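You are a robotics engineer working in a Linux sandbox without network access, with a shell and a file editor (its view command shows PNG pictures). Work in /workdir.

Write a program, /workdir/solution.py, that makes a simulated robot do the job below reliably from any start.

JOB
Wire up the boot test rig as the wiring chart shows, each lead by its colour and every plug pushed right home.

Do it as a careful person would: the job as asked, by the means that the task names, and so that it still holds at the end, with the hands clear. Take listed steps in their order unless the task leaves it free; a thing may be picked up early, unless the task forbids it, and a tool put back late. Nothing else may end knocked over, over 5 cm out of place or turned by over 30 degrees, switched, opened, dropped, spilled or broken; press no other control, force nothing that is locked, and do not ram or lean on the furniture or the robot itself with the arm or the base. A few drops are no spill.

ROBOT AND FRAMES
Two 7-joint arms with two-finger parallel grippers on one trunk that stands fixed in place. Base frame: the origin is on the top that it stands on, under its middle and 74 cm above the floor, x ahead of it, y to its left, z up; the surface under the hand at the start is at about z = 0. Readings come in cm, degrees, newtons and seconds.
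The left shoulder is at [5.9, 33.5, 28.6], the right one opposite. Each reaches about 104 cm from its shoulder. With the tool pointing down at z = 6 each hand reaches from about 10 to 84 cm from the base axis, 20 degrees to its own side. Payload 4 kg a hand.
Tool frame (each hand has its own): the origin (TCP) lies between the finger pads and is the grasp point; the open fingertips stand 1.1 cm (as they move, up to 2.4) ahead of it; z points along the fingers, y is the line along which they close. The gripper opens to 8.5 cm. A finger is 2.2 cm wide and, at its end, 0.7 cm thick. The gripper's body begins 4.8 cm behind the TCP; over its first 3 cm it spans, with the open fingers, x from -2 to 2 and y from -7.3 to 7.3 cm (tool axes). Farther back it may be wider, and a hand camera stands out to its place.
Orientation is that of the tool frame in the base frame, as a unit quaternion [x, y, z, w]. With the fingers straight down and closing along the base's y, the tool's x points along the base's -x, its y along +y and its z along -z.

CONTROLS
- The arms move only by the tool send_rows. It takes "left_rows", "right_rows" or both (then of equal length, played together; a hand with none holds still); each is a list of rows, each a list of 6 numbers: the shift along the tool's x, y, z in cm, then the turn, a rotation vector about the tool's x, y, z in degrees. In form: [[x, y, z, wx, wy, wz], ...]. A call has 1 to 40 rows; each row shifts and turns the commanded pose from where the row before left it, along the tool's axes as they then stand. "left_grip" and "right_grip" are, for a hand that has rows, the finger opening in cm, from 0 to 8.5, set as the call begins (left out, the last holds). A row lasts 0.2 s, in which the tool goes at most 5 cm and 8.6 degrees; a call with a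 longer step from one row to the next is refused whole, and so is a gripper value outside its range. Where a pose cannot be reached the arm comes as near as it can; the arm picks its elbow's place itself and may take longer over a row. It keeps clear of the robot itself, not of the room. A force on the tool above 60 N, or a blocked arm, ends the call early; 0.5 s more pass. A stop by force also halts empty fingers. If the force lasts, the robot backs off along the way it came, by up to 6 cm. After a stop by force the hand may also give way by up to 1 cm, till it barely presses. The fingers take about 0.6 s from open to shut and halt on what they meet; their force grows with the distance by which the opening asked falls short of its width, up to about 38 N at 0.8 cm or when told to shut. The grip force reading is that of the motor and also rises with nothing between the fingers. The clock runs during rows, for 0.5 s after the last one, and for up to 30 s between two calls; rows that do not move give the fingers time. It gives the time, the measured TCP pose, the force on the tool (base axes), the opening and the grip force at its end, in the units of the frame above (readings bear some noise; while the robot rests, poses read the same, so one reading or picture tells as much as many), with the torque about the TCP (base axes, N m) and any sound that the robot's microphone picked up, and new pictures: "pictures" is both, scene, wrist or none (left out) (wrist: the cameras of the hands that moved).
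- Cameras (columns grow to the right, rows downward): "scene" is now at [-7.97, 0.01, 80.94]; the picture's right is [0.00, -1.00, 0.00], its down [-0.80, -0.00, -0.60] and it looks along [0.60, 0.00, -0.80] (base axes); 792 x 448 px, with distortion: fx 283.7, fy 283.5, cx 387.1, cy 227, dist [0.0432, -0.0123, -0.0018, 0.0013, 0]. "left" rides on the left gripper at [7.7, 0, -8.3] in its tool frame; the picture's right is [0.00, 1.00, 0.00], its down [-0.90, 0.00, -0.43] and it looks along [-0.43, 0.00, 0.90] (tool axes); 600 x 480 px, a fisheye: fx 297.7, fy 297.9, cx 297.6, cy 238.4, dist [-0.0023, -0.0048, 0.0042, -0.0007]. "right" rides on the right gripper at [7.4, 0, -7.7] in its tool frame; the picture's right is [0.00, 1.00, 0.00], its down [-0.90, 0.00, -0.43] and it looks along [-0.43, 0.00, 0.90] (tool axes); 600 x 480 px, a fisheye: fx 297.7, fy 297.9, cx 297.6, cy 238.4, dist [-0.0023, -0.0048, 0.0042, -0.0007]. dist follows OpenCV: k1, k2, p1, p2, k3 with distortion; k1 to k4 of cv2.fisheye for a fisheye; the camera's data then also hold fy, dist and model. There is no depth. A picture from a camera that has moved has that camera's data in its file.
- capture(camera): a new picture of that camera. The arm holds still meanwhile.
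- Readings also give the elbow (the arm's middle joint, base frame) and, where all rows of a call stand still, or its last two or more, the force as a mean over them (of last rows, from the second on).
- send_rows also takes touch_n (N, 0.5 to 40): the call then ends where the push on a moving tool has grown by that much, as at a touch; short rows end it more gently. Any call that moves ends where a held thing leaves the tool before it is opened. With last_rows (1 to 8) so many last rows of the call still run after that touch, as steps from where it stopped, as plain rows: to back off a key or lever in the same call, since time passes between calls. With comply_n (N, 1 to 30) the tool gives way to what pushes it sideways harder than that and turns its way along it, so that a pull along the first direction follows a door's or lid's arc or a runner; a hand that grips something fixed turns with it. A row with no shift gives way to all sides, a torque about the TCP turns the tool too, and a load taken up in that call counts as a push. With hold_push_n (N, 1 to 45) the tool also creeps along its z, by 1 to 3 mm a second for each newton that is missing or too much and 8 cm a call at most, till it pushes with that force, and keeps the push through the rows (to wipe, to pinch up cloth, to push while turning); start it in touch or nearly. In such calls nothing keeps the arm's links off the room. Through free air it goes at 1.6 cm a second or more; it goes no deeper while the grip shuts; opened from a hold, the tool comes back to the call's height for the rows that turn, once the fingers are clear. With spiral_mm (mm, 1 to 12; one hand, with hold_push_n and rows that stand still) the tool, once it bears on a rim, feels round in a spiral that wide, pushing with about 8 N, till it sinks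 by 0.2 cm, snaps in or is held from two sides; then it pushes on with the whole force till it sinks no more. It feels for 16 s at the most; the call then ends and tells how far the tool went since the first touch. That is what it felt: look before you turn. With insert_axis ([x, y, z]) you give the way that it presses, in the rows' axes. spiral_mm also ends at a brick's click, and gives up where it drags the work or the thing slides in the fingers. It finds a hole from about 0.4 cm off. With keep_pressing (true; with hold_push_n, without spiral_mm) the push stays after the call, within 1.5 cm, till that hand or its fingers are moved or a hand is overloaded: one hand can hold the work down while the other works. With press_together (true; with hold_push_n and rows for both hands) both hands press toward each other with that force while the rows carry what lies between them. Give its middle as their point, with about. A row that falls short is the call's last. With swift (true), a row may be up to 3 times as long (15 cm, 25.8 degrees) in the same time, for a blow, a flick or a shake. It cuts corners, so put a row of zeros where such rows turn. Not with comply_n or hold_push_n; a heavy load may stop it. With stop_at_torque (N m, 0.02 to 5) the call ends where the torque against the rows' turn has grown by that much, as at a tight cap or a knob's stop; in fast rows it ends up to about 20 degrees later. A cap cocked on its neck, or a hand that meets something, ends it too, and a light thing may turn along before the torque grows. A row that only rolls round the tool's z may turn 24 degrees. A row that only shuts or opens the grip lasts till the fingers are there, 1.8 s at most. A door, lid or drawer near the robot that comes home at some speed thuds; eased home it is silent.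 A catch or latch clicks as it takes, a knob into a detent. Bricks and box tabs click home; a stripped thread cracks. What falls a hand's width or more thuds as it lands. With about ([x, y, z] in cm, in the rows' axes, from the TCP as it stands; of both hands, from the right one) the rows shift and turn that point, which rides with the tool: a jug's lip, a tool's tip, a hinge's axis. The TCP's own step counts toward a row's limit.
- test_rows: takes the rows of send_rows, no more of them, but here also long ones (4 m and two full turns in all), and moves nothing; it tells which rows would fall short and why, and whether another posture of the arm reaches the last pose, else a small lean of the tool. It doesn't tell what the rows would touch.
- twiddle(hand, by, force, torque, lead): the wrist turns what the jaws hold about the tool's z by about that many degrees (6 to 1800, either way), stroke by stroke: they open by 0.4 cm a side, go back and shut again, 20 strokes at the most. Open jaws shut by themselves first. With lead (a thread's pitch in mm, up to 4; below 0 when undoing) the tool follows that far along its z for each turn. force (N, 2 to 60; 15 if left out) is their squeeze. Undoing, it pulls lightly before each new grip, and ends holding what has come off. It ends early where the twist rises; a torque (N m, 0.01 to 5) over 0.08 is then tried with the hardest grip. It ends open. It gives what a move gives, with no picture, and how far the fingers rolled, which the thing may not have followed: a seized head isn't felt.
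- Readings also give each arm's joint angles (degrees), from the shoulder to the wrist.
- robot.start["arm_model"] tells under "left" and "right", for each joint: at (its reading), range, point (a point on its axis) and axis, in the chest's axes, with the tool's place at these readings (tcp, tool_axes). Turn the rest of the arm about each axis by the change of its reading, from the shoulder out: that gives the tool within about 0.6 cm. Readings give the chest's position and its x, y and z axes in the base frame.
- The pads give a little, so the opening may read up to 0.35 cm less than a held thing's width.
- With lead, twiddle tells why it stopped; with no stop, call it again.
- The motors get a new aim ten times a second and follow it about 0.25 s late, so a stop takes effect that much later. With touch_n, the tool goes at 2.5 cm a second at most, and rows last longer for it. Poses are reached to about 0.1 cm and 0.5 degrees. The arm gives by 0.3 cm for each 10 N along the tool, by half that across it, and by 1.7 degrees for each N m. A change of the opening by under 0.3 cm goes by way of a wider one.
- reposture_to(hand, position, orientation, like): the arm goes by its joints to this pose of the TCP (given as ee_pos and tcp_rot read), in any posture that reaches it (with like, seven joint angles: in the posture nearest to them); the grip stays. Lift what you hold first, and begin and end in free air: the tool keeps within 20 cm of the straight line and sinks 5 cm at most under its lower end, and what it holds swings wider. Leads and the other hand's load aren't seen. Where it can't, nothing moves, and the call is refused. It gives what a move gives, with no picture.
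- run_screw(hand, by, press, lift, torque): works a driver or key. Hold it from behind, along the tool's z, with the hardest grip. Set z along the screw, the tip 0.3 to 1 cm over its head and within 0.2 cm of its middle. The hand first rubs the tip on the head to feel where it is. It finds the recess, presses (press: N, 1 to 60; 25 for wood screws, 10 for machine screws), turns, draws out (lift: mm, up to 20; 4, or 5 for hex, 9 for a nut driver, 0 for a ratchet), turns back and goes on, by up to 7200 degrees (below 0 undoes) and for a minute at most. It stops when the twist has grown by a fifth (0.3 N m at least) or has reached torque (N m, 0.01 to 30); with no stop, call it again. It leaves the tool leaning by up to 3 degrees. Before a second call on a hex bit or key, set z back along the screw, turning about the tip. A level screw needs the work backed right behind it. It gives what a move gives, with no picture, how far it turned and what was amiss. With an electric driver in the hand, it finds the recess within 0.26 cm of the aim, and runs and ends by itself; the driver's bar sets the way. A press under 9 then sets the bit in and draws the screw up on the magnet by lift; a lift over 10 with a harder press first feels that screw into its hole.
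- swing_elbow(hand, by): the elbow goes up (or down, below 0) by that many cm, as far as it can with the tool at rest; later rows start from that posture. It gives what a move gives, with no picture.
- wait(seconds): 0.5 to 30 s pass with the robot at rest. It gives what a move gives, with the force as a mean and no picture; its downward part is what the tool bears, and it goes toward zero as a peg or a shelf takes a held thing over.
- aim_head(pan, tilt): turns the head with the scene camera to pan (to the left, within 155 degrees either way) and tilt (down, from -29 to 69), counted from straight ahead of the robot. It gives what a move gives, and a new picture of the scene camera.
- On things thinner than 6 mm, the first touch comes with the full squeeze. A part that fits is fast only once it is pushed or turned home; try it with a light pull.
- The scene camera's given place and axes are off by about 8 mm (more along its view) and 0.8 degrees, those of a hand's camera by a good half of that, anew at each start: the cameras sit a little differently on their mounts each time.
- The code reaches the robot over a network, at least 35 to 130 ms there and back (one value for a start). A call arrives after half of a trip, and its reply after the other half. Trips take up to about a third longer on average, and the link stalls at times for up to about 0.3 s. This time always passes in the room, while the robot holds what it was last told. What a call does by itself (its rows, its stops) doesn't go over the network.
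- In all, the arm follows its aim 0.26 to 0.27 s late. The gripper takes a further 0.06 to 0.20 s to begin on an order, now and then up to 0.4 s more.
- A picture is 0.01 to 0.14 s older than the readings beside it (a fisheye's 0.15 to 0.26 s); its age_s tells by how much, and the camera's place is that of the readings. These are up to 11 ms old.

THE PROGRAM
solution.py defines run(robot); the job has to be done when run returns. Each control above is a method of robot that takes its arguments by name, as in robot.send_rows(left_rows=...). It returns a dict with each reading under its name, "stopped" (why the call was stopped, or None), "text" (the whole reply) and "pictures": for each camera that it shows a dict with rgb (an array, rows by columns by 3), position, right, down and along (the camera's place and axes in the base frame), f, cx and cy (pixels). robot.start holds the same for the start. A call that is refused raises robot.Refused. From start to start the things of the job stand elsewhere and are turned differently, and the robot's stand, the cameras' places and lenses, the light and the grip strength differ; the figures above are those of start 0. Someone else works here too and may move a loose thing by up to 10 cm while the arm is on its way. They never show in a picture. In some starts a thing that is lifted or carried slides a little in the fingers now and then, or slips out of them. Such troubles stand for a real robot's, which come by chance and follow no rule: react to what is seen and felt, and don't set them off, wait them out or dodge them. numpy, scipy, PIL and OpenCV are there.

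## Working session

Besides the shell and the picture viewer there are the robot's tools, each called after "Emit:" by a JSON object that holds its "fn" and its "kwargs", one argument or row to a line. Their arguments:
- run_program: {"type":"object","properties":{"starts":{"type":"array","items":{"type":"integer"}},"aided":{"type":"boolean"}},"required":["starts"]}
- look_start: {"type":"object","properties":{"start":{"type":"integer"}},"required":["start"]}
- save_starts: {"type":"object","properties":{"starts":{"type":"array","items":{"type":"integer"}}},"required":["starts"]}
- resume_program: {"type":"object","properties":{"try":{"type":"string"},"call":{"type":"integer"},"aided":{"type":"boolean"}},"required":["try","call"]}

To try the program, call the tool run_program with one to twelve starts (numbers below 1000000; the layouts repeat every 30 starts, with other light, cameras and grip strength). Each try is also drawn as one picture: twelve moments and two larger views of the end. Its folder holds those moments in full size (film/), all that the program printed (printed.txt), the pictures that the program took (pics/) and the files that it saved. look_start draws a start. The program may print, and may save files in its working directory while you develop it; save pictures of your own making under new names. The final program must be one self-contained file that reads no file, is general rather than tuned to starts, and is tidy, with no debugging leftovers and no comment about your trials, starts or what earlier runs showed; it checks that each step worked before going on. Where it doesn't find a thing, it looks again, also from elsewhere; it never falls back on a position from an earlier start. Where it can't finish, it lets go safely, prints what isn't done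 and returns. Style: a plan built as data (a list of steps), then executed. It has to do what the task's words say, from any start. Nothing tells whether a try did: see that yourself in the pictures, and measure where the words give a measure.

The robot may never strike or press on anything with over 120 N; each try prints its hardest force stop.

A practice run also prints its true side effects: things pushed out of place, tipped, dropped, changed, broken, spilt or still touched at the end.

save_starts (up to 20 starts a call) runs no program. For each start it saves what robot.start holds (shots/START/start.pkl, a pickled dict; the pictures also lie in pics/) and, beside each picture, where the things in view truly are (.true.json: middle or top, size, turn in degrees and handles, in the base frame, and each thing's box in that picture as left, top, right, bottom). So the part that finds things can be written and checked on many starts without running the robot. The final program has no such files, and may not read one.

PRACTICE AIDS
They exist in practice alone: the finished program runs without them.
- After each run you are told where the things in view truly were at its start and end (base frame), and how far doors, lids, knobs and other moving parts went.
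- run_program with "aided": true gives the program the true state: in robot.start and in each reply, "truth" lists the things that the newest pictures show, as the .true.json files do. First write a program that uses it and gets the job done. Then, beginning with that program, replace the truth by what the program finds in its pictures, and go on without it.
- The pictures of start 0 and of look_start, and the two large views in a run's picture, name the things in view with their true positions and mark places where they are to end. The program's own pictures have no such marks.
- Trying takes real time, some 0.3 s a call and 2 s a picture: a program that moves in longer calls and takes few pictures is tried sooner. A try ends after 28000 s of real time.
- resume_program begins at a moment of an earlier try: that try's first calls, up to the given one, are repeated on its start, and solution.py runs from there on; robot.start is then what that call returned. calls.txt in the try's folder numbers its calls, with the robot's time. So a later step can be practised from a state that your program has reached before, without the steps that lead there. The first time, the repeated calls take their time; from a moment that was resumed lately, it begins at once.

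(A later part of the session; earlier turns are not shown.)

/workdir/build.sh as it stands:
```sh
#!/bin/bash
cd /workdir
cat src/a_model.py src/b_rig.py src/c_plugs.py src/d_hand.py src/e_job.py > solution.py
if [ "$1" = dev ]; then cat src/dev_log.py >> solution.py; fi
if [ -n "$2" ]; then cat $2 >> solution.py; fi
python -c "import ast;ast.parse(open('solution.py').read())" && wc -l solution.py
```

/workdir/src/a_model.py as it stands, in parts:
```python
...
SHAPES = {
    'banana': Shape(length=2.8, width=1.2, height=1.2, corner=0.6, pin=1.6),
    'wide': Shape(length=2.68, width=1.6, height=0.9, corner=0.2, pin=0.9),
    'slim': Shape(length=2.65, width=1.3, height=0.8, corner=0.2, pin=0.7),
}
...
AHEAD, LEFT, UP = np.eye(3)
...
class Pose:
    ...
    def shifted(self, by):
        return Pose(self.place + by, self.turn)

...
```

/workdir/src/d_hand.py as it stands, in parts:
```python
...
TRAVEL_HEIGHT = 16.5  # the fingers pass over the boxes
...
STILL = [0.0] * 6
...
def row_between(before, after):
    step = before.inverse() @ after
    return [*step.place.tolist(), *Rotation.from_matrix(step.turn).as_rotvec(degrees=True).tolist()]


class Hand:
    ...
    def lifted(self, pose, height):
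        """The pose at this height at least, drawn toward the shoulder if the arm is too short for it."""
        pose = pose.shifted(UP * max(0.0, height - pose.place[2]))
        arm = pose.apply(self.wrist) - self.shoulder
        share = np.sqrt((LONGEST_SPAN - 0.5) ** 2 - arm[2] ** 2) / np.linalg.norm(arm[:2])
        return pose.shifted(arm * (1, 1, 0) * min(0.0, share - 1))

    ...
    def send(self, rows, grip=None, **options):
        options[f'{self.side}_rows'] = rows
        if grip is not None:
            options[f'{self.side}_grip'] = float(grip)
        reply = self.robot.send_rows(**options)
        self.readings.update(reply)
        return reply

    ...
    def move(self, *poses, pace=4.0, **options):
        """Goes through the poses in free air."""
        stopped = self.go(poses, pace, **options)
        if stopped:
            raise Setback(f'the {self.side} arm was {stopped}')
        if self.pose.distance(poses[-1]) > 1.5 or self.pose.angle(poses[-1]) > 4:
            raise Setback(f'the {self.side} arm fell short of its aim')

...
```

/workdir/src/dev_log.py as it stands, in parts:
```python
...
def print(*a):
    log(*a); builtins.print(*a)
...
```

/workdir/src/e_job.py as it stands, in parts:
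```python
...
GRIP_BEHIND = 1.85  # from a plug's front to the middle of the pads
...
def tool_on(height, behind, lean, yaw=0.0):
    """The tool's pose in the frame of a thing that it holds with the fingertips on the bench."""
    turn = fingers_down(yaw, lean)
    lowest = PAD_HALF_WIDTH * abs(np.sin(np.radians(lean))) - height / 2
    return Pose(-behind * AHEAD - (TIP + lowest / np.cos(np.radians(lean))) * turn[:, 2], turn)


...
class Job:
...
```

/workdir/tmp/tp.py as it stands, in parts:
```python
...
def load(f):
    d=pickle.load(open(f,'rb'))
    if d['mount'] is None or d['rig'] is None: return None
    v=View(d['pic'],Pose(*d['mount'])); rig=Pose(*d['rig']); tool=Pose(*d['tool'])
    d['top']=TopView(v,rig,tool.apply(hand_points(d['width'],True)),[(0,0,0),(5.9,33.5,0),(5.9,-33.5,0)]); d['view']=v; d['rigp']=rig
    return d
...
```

```bash
cd /workdir; ls runs/031_start138/pics | grep png | tail -12; grep -n -i -E 'snap|pop|hold_push' runs/031_start138/calls.txt | cut -c1-260 | tail; tail -45 runs/031_start138/calls.txt | cut -c1-170; cat tmp/sheet.py
```

```text
169_left.png
173_left.png
192_right.png
195_right.png
211_right.png
214_right.png
230_right.png
254_right.png
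258_right.png
275_left.png
278_left.png
284_right.png
202 340.8 s send_rows
203 341.8 s send_rows
204 343.8 s send_rows
205 344.8 s send_rows
206 347.1 s send_rows
207 347.9 s send_rows
208 349.7 s send_rows
209 350.8 s send_rows
210 352.4 s send_rows
211 353.3 s send_rows
212 354.2 s send_rows
213 357.8 s send_rows
214 363.1 s reposture_to
215 363.2 s test_rows
216 366.5 s send_rows
217 368.0 s send_rows
218 368.2 s test_rows
219 370.4 s send_rows
220 371.2 s send_rows
221 372.8 s send_rows
222 373.6 s send_rows
223 374.9 s send_rows
224 375.9 s send_rows
225 377.1 s send_rows
226 378.1 s send_rows
227 384.1 s send_rows
228 388.3 s send_rows
229 389.9 s send_rows
230 391.4 s send_rows
231 392.9 s send_rows
232 394.7 s send_rows
233 396.7 s reposture_to
234 396.7 s test_rows
235 400.2 s send_rows
236 401.0 s send_rows
237 401.2 s test_rows
238 402.9 s send_rows
239 403.7 s send_rows
240 406.6 s send_rows
241 409.1 s reposture_to
242 409.1 s test_rows
243 411.4 s send_rows
244 412.2 s send_rows
245 414.3 s send_rows
246 416.1 s reposture_to
import sys,glob,cv2,numpy as np
run,out,cols=sys.argv[1],sys.argv[2],int(sys.argv[3])
ims=[]
for n in sys.argv[4:]:
    f=glob.glob(f'runs/{run}/pics/{n}_*.png')[0]
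    im=cv2.imread(f)[0:320,60:540]; im=cv2.resize(im,None,fx=0.8,fy=0.8,interpolation=cv2.INTER_AREA)[::-1,::-1].copy()
    cv2.putText(im,f.split('/')[-1][:-4],(3,14),0,0.5,(0,255,255),1); ims.append(im)
while len(ims)%cols: ims.append(np.zeros_like(ims[0]))
cv2.imwrite(out,np.vstack([np.hstack(ims[i:i+cols]) for i in range(0,len(ims),cols)]))
```

```bash
cd /workdir; python tmp/sheet.py 031_start138 tmp/v.png 3 214 230 254 258 275 284; python - <<'E'
import cv2
im=cv2.imread('/workdir/runs/031_start138/pics/284_right.png')[::-1,::-1]
cv2.imwrite('/workdir/tmp/v2.png',cv2.resize(im,None,fx=2,fy=2,interpolation=cv2.INTER_CUBIC))
E
```

```text
(no output)
```

View /workdir/tmp/v.png

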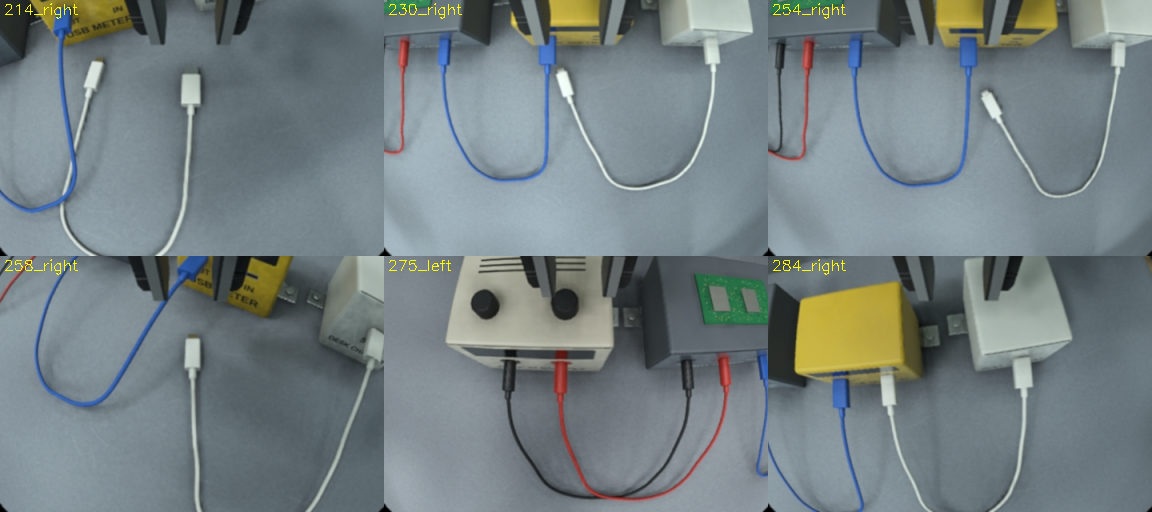

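View /workdir/tmp/v2.png

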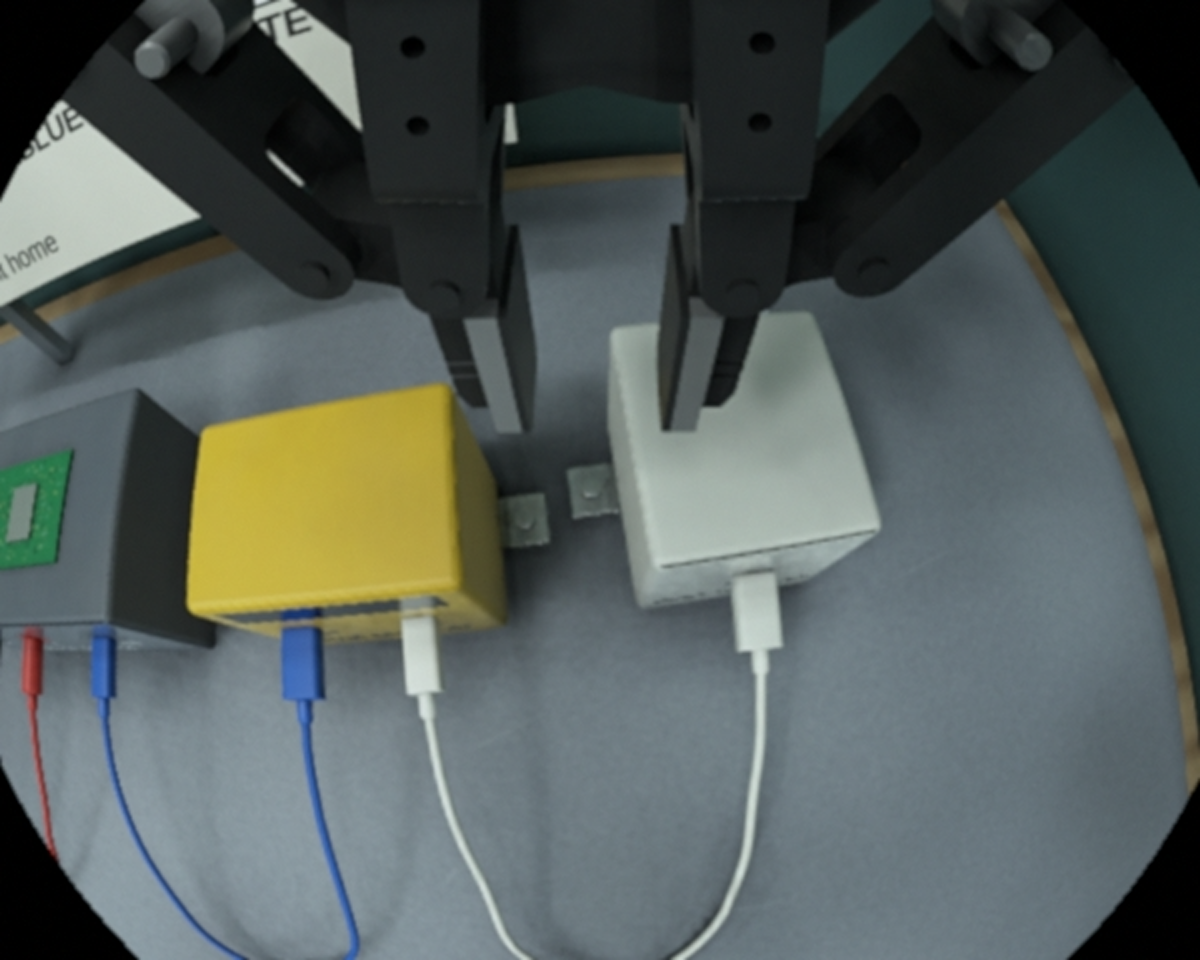

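```bash
cd /workdir; cat tmp/mkresume.py; cat runs/031_start138/pics/214_right.json | head -c 700; echo; sed -n 168,202p runs/031_start138/calls.txt; ls runs/031_start138; grep -h 'HEARD' runs/029_start37/log.txt | cut -c1-420 | head -12
```

```text
# usage: mkresume.py run call  -> tmp/res.py (overrides run to go on from that call)
import sys,pickle,glob
run,call=sys.argv[1],int(sys.argv[2])
t=[float(l.split()[1]) for l in open(f'runs/{run}/calls.txt') if l.split()[0]==str(call)][0]
S=[pickle.load(open(f,'rb')) for f in sorted(glob.glob(f'runs/{run}/snap*'))]
m={s['side']:s['mount'] for s in S if s['mount']}
s=[s for s in S if s['time']<=t+0.2][-1]
L=lambda p:f'Pose({p[0].tolist()}, {p[1].tolist()})'
open('tmp/res.py','w').write(f'''
def run(robot):
    start = dict(robot.start)
    if 'arm_model' not in start: robot.start['arm_model'] = {pickle.load(open('shots/0/start.pkl','rb'))['arm_model']!r}
    job = Job(robot)
    job.rig = {L(s['rig'])}
    job.hands[0].mount, job.hands[1].mount = {L(m['left'])}, {L(m['right'])}
    job.seated = {s['seated']!r}
    job.working = min(job.hands, key=lambda h: h.pose.place[2])
    for _ in range(ROUNDS):
        wiring = [Step(f'Plug {{LEAD_OF[name]}} into {{name}}', job.connect, (name,), 5) for name in job.socket_order()]
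        if wiring:
            carry_out(job, wiring + [Step('Look the plugs over', job.inspect, (), 2)])
    carry_out(job, [Step('Clear the hands', job.clear_hands, (), 2)])
    print('left', set(SOCKETS) - job.seated)
''')
print(t,s['seated'])
{"position": [27.7, -23.58, 19.31], "right": [0.2792, 0.9602, -0.003], "down": [0.8294, -0.2396, 0.5047], "along": [0.4839, -0.1434, -0.8633], "f": 297.7, "cx": 297.6, "cy": 238.4, "fy": 297.9, "dist": [-0.0023, -0.0048, 0.0042, -0.0007], "model": "fisheye", "age_s": 0.239}
168 267.9 s send_rows
169 269.4 s send_rows
170 270.6 s send_rows
171 277.4 s send_rows
172 281.5 s send_rows
173 283.3 s send_rows
174 284.8 s send_rows
175 286.3 s send_rows
176 286.3 s test_rows
177 287.9 s send_rows
178 288.7 s send_rows
179 288.9 s test_rows
180 290.7 s send_rows
181 291.4 s send_rows
182 293.1 s send_rows
183 293.9 s send_rows
184 295.2 s send_rows
185 296.7 s send_rows
186 298.1 s send_rows
187 299.1 s send_rows
188 307.2 s send_rows
189 311.2 s send_rows
190 312.9 s send_rows
191 313.9 s send_rows
192 315.5 s send_rows
193 315.5 s test_rows
194 316.9 s send_rows
195 317.6 s send_rows
196 328.6 s send_rows
197 330.6 s reposture_to
198 330.6 s test_rows
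199 335.8 s send_rows
200 338.5 s send_rows
201 339.3 s send_rows
202 340.8 s send_rows
calls.txt
film
film.png
pics
printed.txt
solution.py
      .  102.6 l n2 [38.22 12.11  7.08] yaw -0 w 1.18 F [-0.9 -0.6 -0.3] q [ 22  31 -18 120  25  29 121] STOP stopped in row 2 (left hand): it sank and bears again, or is held from HEARD snap TEXT time: 102.6 | left_ee_pos: [38.22, 12.11, 7.08] | left_tcp_rot: [0.003, 0.999, 0.003, 0.039] | left_force: [-0.9, -0.6, -0.3] | left_mean force: [-7.52, -0.5, 1.74] | left_torque: [-0.01, -0.08, 0.01] | left_grip_width: 1.1
      .  133.0 l n2 [38.06 -4.55  7.16] yaw -0 w 1.17 F [-1.2  0.7 -0.1] q [ 39  42 -20  96  24  46 108] STOP stopped in row 2 (left hand): it sank and bears again, or is held from HEARD snap TEXT time: 133.0 | left_ee_pos: [38.06, -4.55, 7.16] | left_tcp_rot: [0.001, 0.999, 0.015, 0.033] | left_force: [-1.2, 0.7, -0.1] | left_mean force: [-7.56, 0.91, 0.58] | left_torque: [-0.01, 0.01, 0.0] | left_grip_width: 1.17 |
      .  166.8 l n2 [38.17 -0.02  6.95] yaw -0 w 1.19 F [-1.  -0.5 -1.1] q [ 32  40 -23 102  25  42 112] STOP stopped in row 2 (left hand): it sank and bears again, or is held from HEARD snap TEXT time: 166.8 | left_ee_pos: [38.17, -0.02, 6.95] | left_tcp_rot: [0.003, 1.0, 0.008, 0.017] | left_force: [-1.0, -0.5, -1.1] | left_mean force: [-7.51, 0.44, 1.47] | left_torque: [0.01, 0.0, 0.0] | left_grip_width: 1.19 | le
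      .  202.7 r n2 [37.78 16.95  7.12] yaw 0 w 1.16 F [-1.1  0.4 -0.1] q [ 54  50 -19  79  34  53  93] STOP stopped in row 2 (right hand): it sank and bears again, or is held fro HEARD snap TEXT time: 202.7 | left_ee_pos: [49.98, 34.98, 52.99] | left_tcp_rot: [-0.256, 0.958, 0.035, 0.127] | left_force: [-0.4, 0.3, 0.0] | left_mean force: [0.0, 0.01, 0.12] | left_torque: [0.03, -0.02, -0.03] | left_grip_width: 3.07 |
      .  232.8 r n2 [ 38.34 -38.48   7.1 ] yaw 0 w 1.61 F [-1.2  0.2 -0.1] q [-47  44 -58 121  50  51 138] STOP stopped in row 2 (right hand): it sank and bears again, or is held fro HEARD snap TEXT time: 232.8 | left_ee_pos: [49.98, 34.99, 52.99] | left_tcp_rot: [-0.256, 0.958, 0.035, 0.127] | left_force: [-0.8, -0.5, -0.1] | left_mean force: [0.0, 0.05, -0.03] | left_torque: [-0.01, -0.01, -0.01] | left_grip_width:
      .  317.1 l n2 [ 38.28 -26.5    7.46] yaw -0 w 1.26 F [-2.  -0.1 -0.1] q [ 53  68 -33  40  32  79 106] STOP stopped in row 2 (left hand): it sank and bears again, or is held from HEARD snap TEXT time: 317.1 | left_ee_pos: [38.28, -26.5, 7.46] | left_tcp_rot: [0.001, 1.0, 0.013, 0.003] | left_force: [-2.0, -0.1, -0.1] | left_mean force: [-10.38, 1.5, 1.36] | left_torque: [0.0, -0.02, -0.02] | left_grip_width: 1.2
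      .  363.6 l n2 [ 38.12 -21.69   7.36] yaw -0 w 1.61 F [-1.4  1.2 -0.7] q [ 48  61 -33  57  34  70 102] STOP stopped in row 2 (left hand): it sank and bears again, or is held from HEARD snap TEXT time: 363.6 | left_ee_pos: [38.12, -21.69, 7.36] | left_tcp_rot: [0.0, 1.0, 0.016, 0.019] | left_force: [-1.4, 1.2, -0.7] | left_mean force: [-9.63, 1.76, 1.06] | left_torque: [-0.04, 0.0, 0.01] | left_grip_width: 1.61 |
      .  439.0 l n2 [ 38.1  -10.57   7.49] yaw 0 w 1.27 F [-1.3  0.5 -0.6] q [ 32  53 -42  82  39  60  97] STOP stopped in row 2 (left hand): it sank and bears again, or is held from HEARD snap TEXT time: 439.0 | left_ee_pos: [38.1, -10.57, 7.49] | left_tcp_rot: [-0.002, 1.0, 0.011, 0.005] | left_force: [-1.3, 0.5, -0.6] | left_mean force: [-10.85, 1.28, 1.73] | left_torque: [-0.04, 0.0, -0.01] | left_grip_width: 1.2
```

```bash
cd /workdir; grep -h -o "HEARD.\{0,60\}" runs/*/log.txt | sed 's/ TEXT.*//; s/[0-9.]\+/N/g' | sort | uniq -c | sort -rn | head; grep -h -B6 -A3 "pop" runs/02[3-9]*/log.txt | cut -c1-230 | head -90
```

```text
    386 HEARD snap
     15 HEARD thud
      1 HEARD pop, pop
      1 HEARD pop
      .  829.0 r n6 [ 27.39 -14.43   2.65] yaw 30 w 1.82 F [ 1.3 -0.9  1.6] q [  0  52 -59 128  60  48 107] STOP stopped in row 4 (right hand): the force on the tool changed by as muc
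      .  830.3 r n1 [ 27.38 -14.43   2.62] yaw 29 w 1.7 F [ 1.1 -1.2  3.3] q [  0  52 -59 128  61  48 107]
      .  831.6 r n1 [ 27.38 -14.44   2.63] yaw 29 w 1.94 F [-0.2 -0.1  0.8] q [  0  52 -59 128  61  48 107]
      .  832.7 r n4 [ 27.4  -14.43   2.61] yaw 29 w 1.94 F [0.1 0.  0.8] q [  0  52 -59 128  61  48 107] STOP stopped in row 3 (right hand): the force on the tool changed by as muc
      .  833.7 r n1 [ 27.41 -14.45   2.63] yaw 29 w 1.61 F [ 0.1 -0.5  1.5] q [  0  52 -59 128  61  48 107]
     took True aim [ 27.37 -14.48   2.49]
      .  847.0 r n17 [ 29.35 -44.35   4.24] yaw 0 w 1.61 F [ 0.3  0.  -0.3] q [-63  47 -58 132  60  48 140] HEARD pop, pop
      .  848.8 r n1 [ 29.4  -44.51   3.24] yaw 0 w 1.61 F [-0.3  0.2 -0.4] q [-62  48 -57 132  62  47 138] ELBOW [19.86, -60.48, 56.89]
      .  850.2 r n5 [ 29.44 -44.46   2.88] yaw 0 w 1.61 F [-0.5  0.   2.2] q [-61  48 -56 132  62  46 138] ELBOW [19.84, -60.95, 56.86] STOP stopped in row 4 (right hand): the force on the tool changed by as muc
      .  851.2 r n1 [ 29.53 -44.54   2.85] yaw 0 w 2.61 F [ 0.5 -0.1  0.8] q [-61  49 -56 132  62  47 138] ELBOW [20.39, -60.72, 57.01]
--
      . 1531.9 r n7 [ 29.35 -16.12   3.91] yaw -94 w 1.43 F [-0.5 -0.6 -1.1] q [ 38  32  -4 130  19  25  26]
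      . 1533.4 r n5 [ 29.51 -16.14   2.96] yaw -95 w 1.43 F [-1.   0.1 -0.5] q [ 39  33  -4 130  19  23  26]
      . 1534.4 r n1 [ 29.53 -16.12   2.99] yaw -94 w 0.65 F [0.3 0.  0.3] q [ 39  33  -4 130  19  23  26]
      . 1536.1 r n7 [ 29.44 -16.09   2.56] yaw -94 w 0.65 F [-0.4  0.6 -0.3] q [ 39  34  -3 130  20  22  25] STOP stopped in row 5 (right hand): the force on the tool changed by as muc
      . 1537.1 r n1 [ 29.44 -16.1    2.56] yaw -94 w 0.22 F [-0.7 -0.2 -0.7] q [ 39  34  -3 130  20  22  25]
     took True aim [ 29.42 -16.1    2.49]
      . 1540.4 r n5 [ 25.17 -11.67   3.36] yaw -85 w 0.22 F [ 1.1 -0.2 -0.2] q [ 49  33  -6 130  20  24  22] HEARD pop
      . 1541.1 r n1 [ 25.19 -11.68   3.24] yaw -85 w 0.22 F [ 0.1 -0.1 -0.3] q [ 49  33  -6 130  20  24  22]
      . 1542.5 r n5 [ 25.26 -11.63   2.85] yaw -85 w 0.22 F [-0.1 -0.9  1.6] q [ 49  34  -5 130  21  23  22] STOP stopped in row 4 (right hand): the force on the tool changed by as muc
      . 1543.8 r n1 [ 25.27 -11.63   2.86] yaw -85 w 1.34 F [ 0.1 -0.4 -0.2] q [ 49  34  -5 130  21  23  21]
```

```bash
cd /workdir; cat > tmp/probe.py <<'E'


def run(robot):
    s = robot.start
    print('START', s['time'], s.get('heard'), s.get('stopped'), s['right_ee_pos'], s['right_tcp_rot'], s['right_force'], s['right_grip_width'])
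    r = robot.send_rows(right_rows=[STILL], pictures='both')
    print('heard', r.get('heard'), [t for t in r.get('truth') or [] if t['name'].startswith('white wide')])
E
./build.sh final tmp/probe.py
```

```text
1190 solution.py
```

Emit:
{"fn": "resume_program", "kwargs": {
  "try": "031_start138",
  "call": 188,
  "aided": true
}}

```text
start 138: the program ran to its end; ended at 308 s after 1 calls; force stops 0; side effects: rig white lead b is still touched; picture: runs/032_start138/film.png
truly, at the start (base frame, cm): black lead middle [28.5, 20.2, 0.2]; black banana plug middle [38.3, 25.6, 0.6], turned -85.0 degrees; black banana plug middle [39.0, 16.6, 0.6], turned -85.0 degrees; red lead middle [21.8, 3.2, 0.2]; red banana plug middle [31.4, 8.9, 0.6], turned -83.0 degrees; red banana plug middle [32.5, 0.0, 0.6], turned -83.0 degrees; blue lead middle [27.4, -16.7, 0.3]; blue slim usb plug middle [37.2, -12.5, 0.4], turned -92.0 degrees; blue wide usb plug middle [37.1, -21.5, 0.5], turned -94.0 degrees; white lead middle [29.3, -18.2, 0.2]; white slim usb plug middle [40.2, -17.8, 0.4], turned -112.0 degrees; white wide usb plug middle [36.5, -26.1, 0.5], turned -106.0 degrees
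truly, at the end (base frame, cm): black lead middle [34.8, 13.4, 2.6]; black banana plug middle [44.0, 21.9, 5.0], turned -90.0 degrees; black banana plug middle [44.0, 5.0, 5.0], turned -90.0 degrees; red lead middle [34.7, 8.9, 2.8]; red banana plug middle [44.0, 17.1, 5.0], turned -90.0 degrees; red banana plug middle [44.0, 0.5, 5.0], turned -90.0 degrees; blue lead middle [34.2, -11.1, 3.1]; blue slim usb plug middle [43.5, -5.5, 5.0], turned -90.0 degrees; blue wide usb plug middle [43.6, -16.6, 5.1], turned -90.0 degrees; white lead middle [32.2, -27.2, 1.6]; white slim usb plug middle [40.4, -18.1, 0.4], turned -73.0 degrees; white wide usb plug middle [42.2, -33.6, 5.1], turned -90.0 degrees
START 307.2 None None [41.52, -33.57, 7.14] [0.003, 0.999, 0.001, 0.044] [0.3, -0.1, 0.0] 1.6
heard None [{'name': 'white wide usb plug', 'centre': [42.2, -33.6, 5.1], 'size': [1.6, 0.9, 4.5], 'yaw': -90.0, 'tilt': 90, 'foot_top_z': [4.7, 5.6]}]
```

Emit:
{"fn": "resume_program", "kwargs": {
  "try": "031_start138",
  "call": 189,
  "aided": true
}}

```text
start 138: the program ran to its end; ended at 312 s after 1 calls; force stops 0; side effects: rig white lead b is still touched; picture: runs/033_start138/film.png
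truly, at the start (base frame, cm): black lead middle [28.5, 20.2, 0.2]; black banana plug middle [38.3, 25.6, 0.6], turned -85.0 degrees; black banana plug middle [39.0, 16.6, 0.6], turned -85.0 degrees; red lead middle [21.8, 3.2, 0.2]; red banana plug middle [31.4, 8.9, 0.6], turned -83.0 degrees; red banana plug middle [32.5, 0.0, 0.6], turned -83.0 degrees; blue lead middle [27.4, -16.7, 0.3]; blue slim usb plug middle [37.2, -12.5, 0.4], turned -92.0 degrees; blue wide usb plug middle [37.1, -21.5, 0.5], turned -94.0 degrees; white lead middle [29.3, -18.2, 0.2]; white slim usb plug middle [40.2, -17.8, 0.4], turned -112.0 degrees; white wide usb plug middle [36.5, -26.1, 0.5], turned -106.0 degrees
truly, at the end (base frame, cm): black lead middle [34.8, 13.4, 2.6]; black banana plug middle [44.0, 21.9, 5.0], turned -90.0 degrees; black banana plug middle [44.0, 5.0, 5.0], turned -90.0 degrees; red lead middle [34.7, 8.9, 2.8]; red banana plug middle [44.0, 17.1, 5.0], turned -90.0 degrees; red banana plug middle [44.0, 0.5, 5.0], turned -90.0 degrees; blue lead middle [34.2, -11.1, 3.1]; blue slim usb plug middle [43.5, -5.5, 5.0], turned -90.0 degrees; blue wide usb plug middle [43.6, -16.6, 5.1], turned -90.0 degrees; white lead middle [32.9, -27.5, 1.9]; white slim usb plug middle [40.4, -18.1, 0.4], turned -73.0 degrees; white wide usb plug middle [43.6, -33.5, 5.2], turned -90.0 degrees
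START 311.2 snap stopped in row 2 (right hand): it sank and bears again, or is held from two sides; the commanded pose is now the measured one [43.14, -33.52, 7.32] [0.0, 1.0, -0.003, -0.002] [-1.7, 1.1, 0.5] 1.62
heard None [{'name': 'white wide usb plug', 'centre': [43.6, -33.5, 5.2], 'size': [1.6, 0.9, 4.5], 'yaw': -90.0, 'tilt': 83, 'foot_top_z': [4.5, 5.9]}]
```

Emit:
{"fn": "resume_program", "kwargs": {
  "try": "031_start138",
  "call": 190,
  "aided": true
}}

```text
start 138: the program ran to its end; ended at 314 s after 1 calls; force stops 0; side effects: rig white lead b is still touched; picture: runs/034_start138/film.png
truly, at the start (base frame, cm): black lead middle [28.5, 20.2, 0.2]; black banana plug middle [38.3, 25.6, 0.6], turned -85.0 degrees; black banana plug middle [39.0, 16.6, 0.6], turned -85.0 degrees; red lead middle [21.8, 3.2, 0.2]; red banana plug middle [31.4, 8.9, 0.6], turned -83.0 degrees; red banana plug middle [32.5, 0.0, 0.6], turned -83.0 degrees; blue lead middle [27.4, -16.7, 0.3]; blue slim usb plug middle [37.2, -12.5, 0.4], turned -92.0 degrees; blue wide usb plug middle [37.1, -21.5, 0.5], turned -94.0 degrees; white lead middle [29.3, -18.2, 0.2]; white slim usb plug middle [40.2, -17.8, 0.4], turned -112.0 degrees; white wide usb plug middle [36.5, -26.1, 0.5], turned -106.0 degrees
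truly, at the end (base frame, cm): black lead middle [34.8, 13.4, 2.6]; black banana plug middle [44.0, 21.9, 5.0], turned -90.0 degrees; black banana plug middle [44.0, 5.0, 5.0], turned -90.0 degrees; red lead middle [34.7, 8.9, 2.8]; red banana plug middle [44.0, 17.1, 5.0], turned -90.0 degrees; red banana plug middle [44.0, 0.5, 5.0], turned -90.0 degrees; blue lead middle [34.2, -11.1, 3.1]; blue slim usb plug middle [43.5, -5.5, 5.0], turned -90.0 degrees; blue wide usb plug middle [43.6, -16.6, 5.1], turned -90.0 degrees; white lead middle [32.9, -27.5, 1.9]; white slim usb plug middle [40.4, -18.1, 0.4], turned -73.0 degrees; white wide usb plug middle [43.6, -33.5, 5.2], turned -90.0 degrees
START 312.9 None stopped in row 6 (right hand): the force on the tool changed by as much as was asked; the commanded pose now lies on the row's line, as far along as the tool got [43.14, -33.52, 7.32] [0.0, 1.0, -0.003, -0.002] [0.6, 0.0, 0.1] 1.6
heard None [{'name': 'white wide usb plug', 'centre': [43.6, -33.5, 5.2], 'size': [1.6, 0.9, 4.5], 'yaw': -90.0, 'tilt': 83, 'foot_top_z': [4.5, 5.9]}]
```

Emit:
{"fn": "resume_program", "kwargs": {
  "try": "031_start138",
  "call": 191,
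  "aided": true
}}

```text
start 138: the program ran to its end; ended at 315 s after 1 calls; force stops 0; side effects: none; picture: runs/035_start138/film.png
truly, at the start (base frame, cm): black lead middle [28.5, 20.2, 0.2]; black banana plug middle [38.3, 25.6, 0.6], turned -85.0 degrees; black banana plug middle [39.0, 16.6, 0.6], turned -85.0 degrees; red lead middle [21.8, 3.2, 0.2]; red banana plug middle [31.4, 8.9, 0.6], turned -83.0 degrees; red banana plug middle [32.5, 0.0, 0.6], turned -83.0 degrees; blue lead middle [27.4, -16.7, 0.3]; blue slim usb plug middle [37.2, -12.5, 0.4], turned -92.0 degrees; blue wide usb plug middle [37.1, -21.5, 0.5], turned -94.0 degrees; white lead middle [29.3, -18.2, 0.2]; white slim usb plug middle [40.2, -17.8, 0.4], turned -112.0 degrees; white wide usb plug middle [36.5, -26.1, 0.5], turned -106.0 degrees
truly, at the end (base frame, cm): black lead middle [34.8, 13.4, 2.6]; black banana plug middle [44.0, 21.9, 5.0], turned -90.0 degrees; black banana plug middle [44.0, 5.0, 5.0], turned -90.0 degrees; red lead middle [34.7, 8.9, 2.8]; red banana plug middle [44.0, 17.1, 5.0], turned -90.0 degrees; red banana plug middle [44.0, 0.5, 5.0], turned -90.0 degrees; blue lead middle [34.2, -11.1, 3.1]; blue slim usb plug middle [43.5, -5.5, 5.0], turned -90.0 degrees; blue wide usb plug middle [43.6, -16.6, 5.1], turned -90.0 degrees; white lead middle [32.9, -27.5, 1.8]; white slim usb plug middle [40.4, -18.1, 0.4], turned -73.0 degrees; white wide usb plug middle [43.6, -33.5, 5.1], turned -90.0 degrees
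START 313.9 None None [43.14, -33.52, 7.43] [0.0, 1.0, -0.003, -0.002] [-0.2, 0.7, 0.1] 2.62
heard None [{'name': 'white wide usb plug', 'centre': [43.6, -33.5, 5.1], 'size': [1.6, 0.9, 4.5], 'yaw': -90.0, 'tilt': 86, 'foot_top_z': [4.5, 5.7]}]
```

```bash
cd /workdir; ./build.sh; md5sum solution.py tmp/final_v2.py
```

```text
1183 solution.py
6d065d646e386cc11ec71431e5904d97  solution.py
6d065d646e386cc11ec71431e5904d97  tmp/final_v2.py
```

```bash
cd /workdir; python - <<'E'
import pickle
m=pickle.load(open('shots/0/start.pkl','rb'))['arm_model']
open('tmp/probe2.py','w').write(f'''

def run(robot):
    if 'arm_model' not in robot.start: robot.start['arm_model'] = {m!r}
    job = Job(robot)
    job.rig = Pose((45.0, 0.5, 0.04))
    name, hand = 'charger 5V', job.hands[1]
    seat, shape = job.seat(name), SHAPES['wide']
    def show(label, r):
        t = robot.send_rows(right_rows=[STILL], pictures='both').get('truth')
        print(label, r.get('heard'), r['stopped'], r['right_ee_pos'], r['right_force'], r['right_grip_width'], [(x['centre'], x['yaw'], x['tilt']) for x in t or [] if x['name'].startswith('white wide')])
    pose = seat @ tool_on(1.4, GRIP_BEHIND + 0.2, 8)
    hand.move(hand.lifted(pose, TRAVEL_HEIGHT), pose.shifted(UP * 2), pace=2.0, grip=2.6)
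    show('above', hand.readings)
    hand.move(pose, pace=0.4, touch_n=3)
    show('grip', hand.send([STILL], 0))
    def rows(by, n): return [row_between(hand.pose, hand.pose.shifted(by / n))] * n
    show('pull', hand.send(rows(-AHEAD * 0.6, 12), touch_n=3))
    show('push', hand.send([STILL] * 2, hold_push_n=25, spiral_mm=5, insert_axis=(AHEAD @ hand.pose.turn).tolist()))
    show('pull out', hand.send(rows(-AHEAD * 1.5, 15), touch_n=30))
''')
E
./build.sh final tmp/probe2.py
```

```text
1203 solution.py
```

Emit:
{"fn": "resume_program", "kwargs": {
  "try": "031_start138",
  "call": 246,
  "aided": true
}}

```text
start 138: the program ran to its end; ended at 448 s after 11 calls; force stops 0; side effects: rig white lead b is still touched; picture: runs/036_start138/film.png
truly, at the start (base frame, cm): black lead middle [28.5, 20.2, 0.2]; black banana plug middle [38.3, 25.6, 0.6], turned -85.0 degrees; black banana plug middle [39.0, 16.6, 0.6], turned -85.0 degrees; red lead middle [21.8, 3.2, 0.2]; red banana plug middle [31.4, 8.9, 0.6], turned -83.0 degrees; red banana plug middle [32.5, 0.0, 0.6], turned -83.0 degrees; blue lead middle [27.4, -16.7, 0.3]; blue slim usb plug middle [37.2, -12.5, 0.4], turned -92.0 degrees; blue wide usb plug middle [37.1, -21.5, 0.5], turned -94.0 degrees; white lead middle [29.3, -18.2, 0.2]; white slim usb plug middle [40.2, -17.8, 0.4], turned -112.0 degrees; white wide usb plug middle [36.5, -26.1, 0.5], turned -106.0 degrees
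truly, at the end (base frame, cm): black lead middle [34.8, 13.4, 2.6]; black banana plug middle [44.0, 21.9, 5.0], turned -90.0 degrees; black banana plug middle [44.0, 5.0, 5.0], turned -90.0 degrees; red lead middle [34.7, 8.9, 2.8]; red banana plug middle [44.0, 17.1, 5.0], turned -90.0 degrees; red banana plug middle [44.0, 0.5, 5.0], turned -90.0 degrees; blue lead middle [34.2, -11.1, 3.1]; blue slim usb plug middle [43.5, -5.5, 5.0], turned -90.0 degrees; blue wide usb plug middle [43.6, -16.6, 5.1], turned -90.0 degrees; white lead middle [33.5, -27.1, 3.1]; white slim usb plug middle [43.5, -21.5, 5.1], turned -89.0 degrees; white wide usb plug middle [42.2, -33.4, 5.1], turned -91.0 degrees
above None None [42.76, -33.68, 8.6] [0.4, -0.4, 0.5] 2.6 [([43.6, -33.4, 4.9], -95.0, 94)]
grip None None [42.76, -33.48, 6.95] [1.7, -2.1, 0.3] 1.59 [([43.6, -33.5, 4.9], -91.0, 94)]
pull None stopped in row 8 (right hand): the force on the tool changed by as much as was asked; the commanded pose now lies on the row's line, as far along as the tool got [42.76, -33.48, 6.94] [0.3, -0.5, 0.3] 1.59 [([43.6, -33.5, 4.9], -91.0, 94)]
push None stopped in row 2 (right hand): it sank and bears again, or is held from two sides; the commanded pose is now the measured one [43.17, -33.38, 7.32] [-1.5, -1.4, -0.1] 1.59 [([43.6, -33.5, 5.2], -91.0, 85)]
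pull out pop None [41.71, -33.33, 7.29] [0.1, 0.4, -0.2] 1.59 [([42.2, -33.4, 5.1], -91.0, 85)]
```

```bash
cd /workdir; ./build.sh; md5sum solution.py tmp/final_v2.py
```

```text
1183 solution.py
6d065d646e386cc11ec71431e5904d97  solution.py
6d065d646e386cc11ec71431e5904d97  tmp/final_v2.py
```

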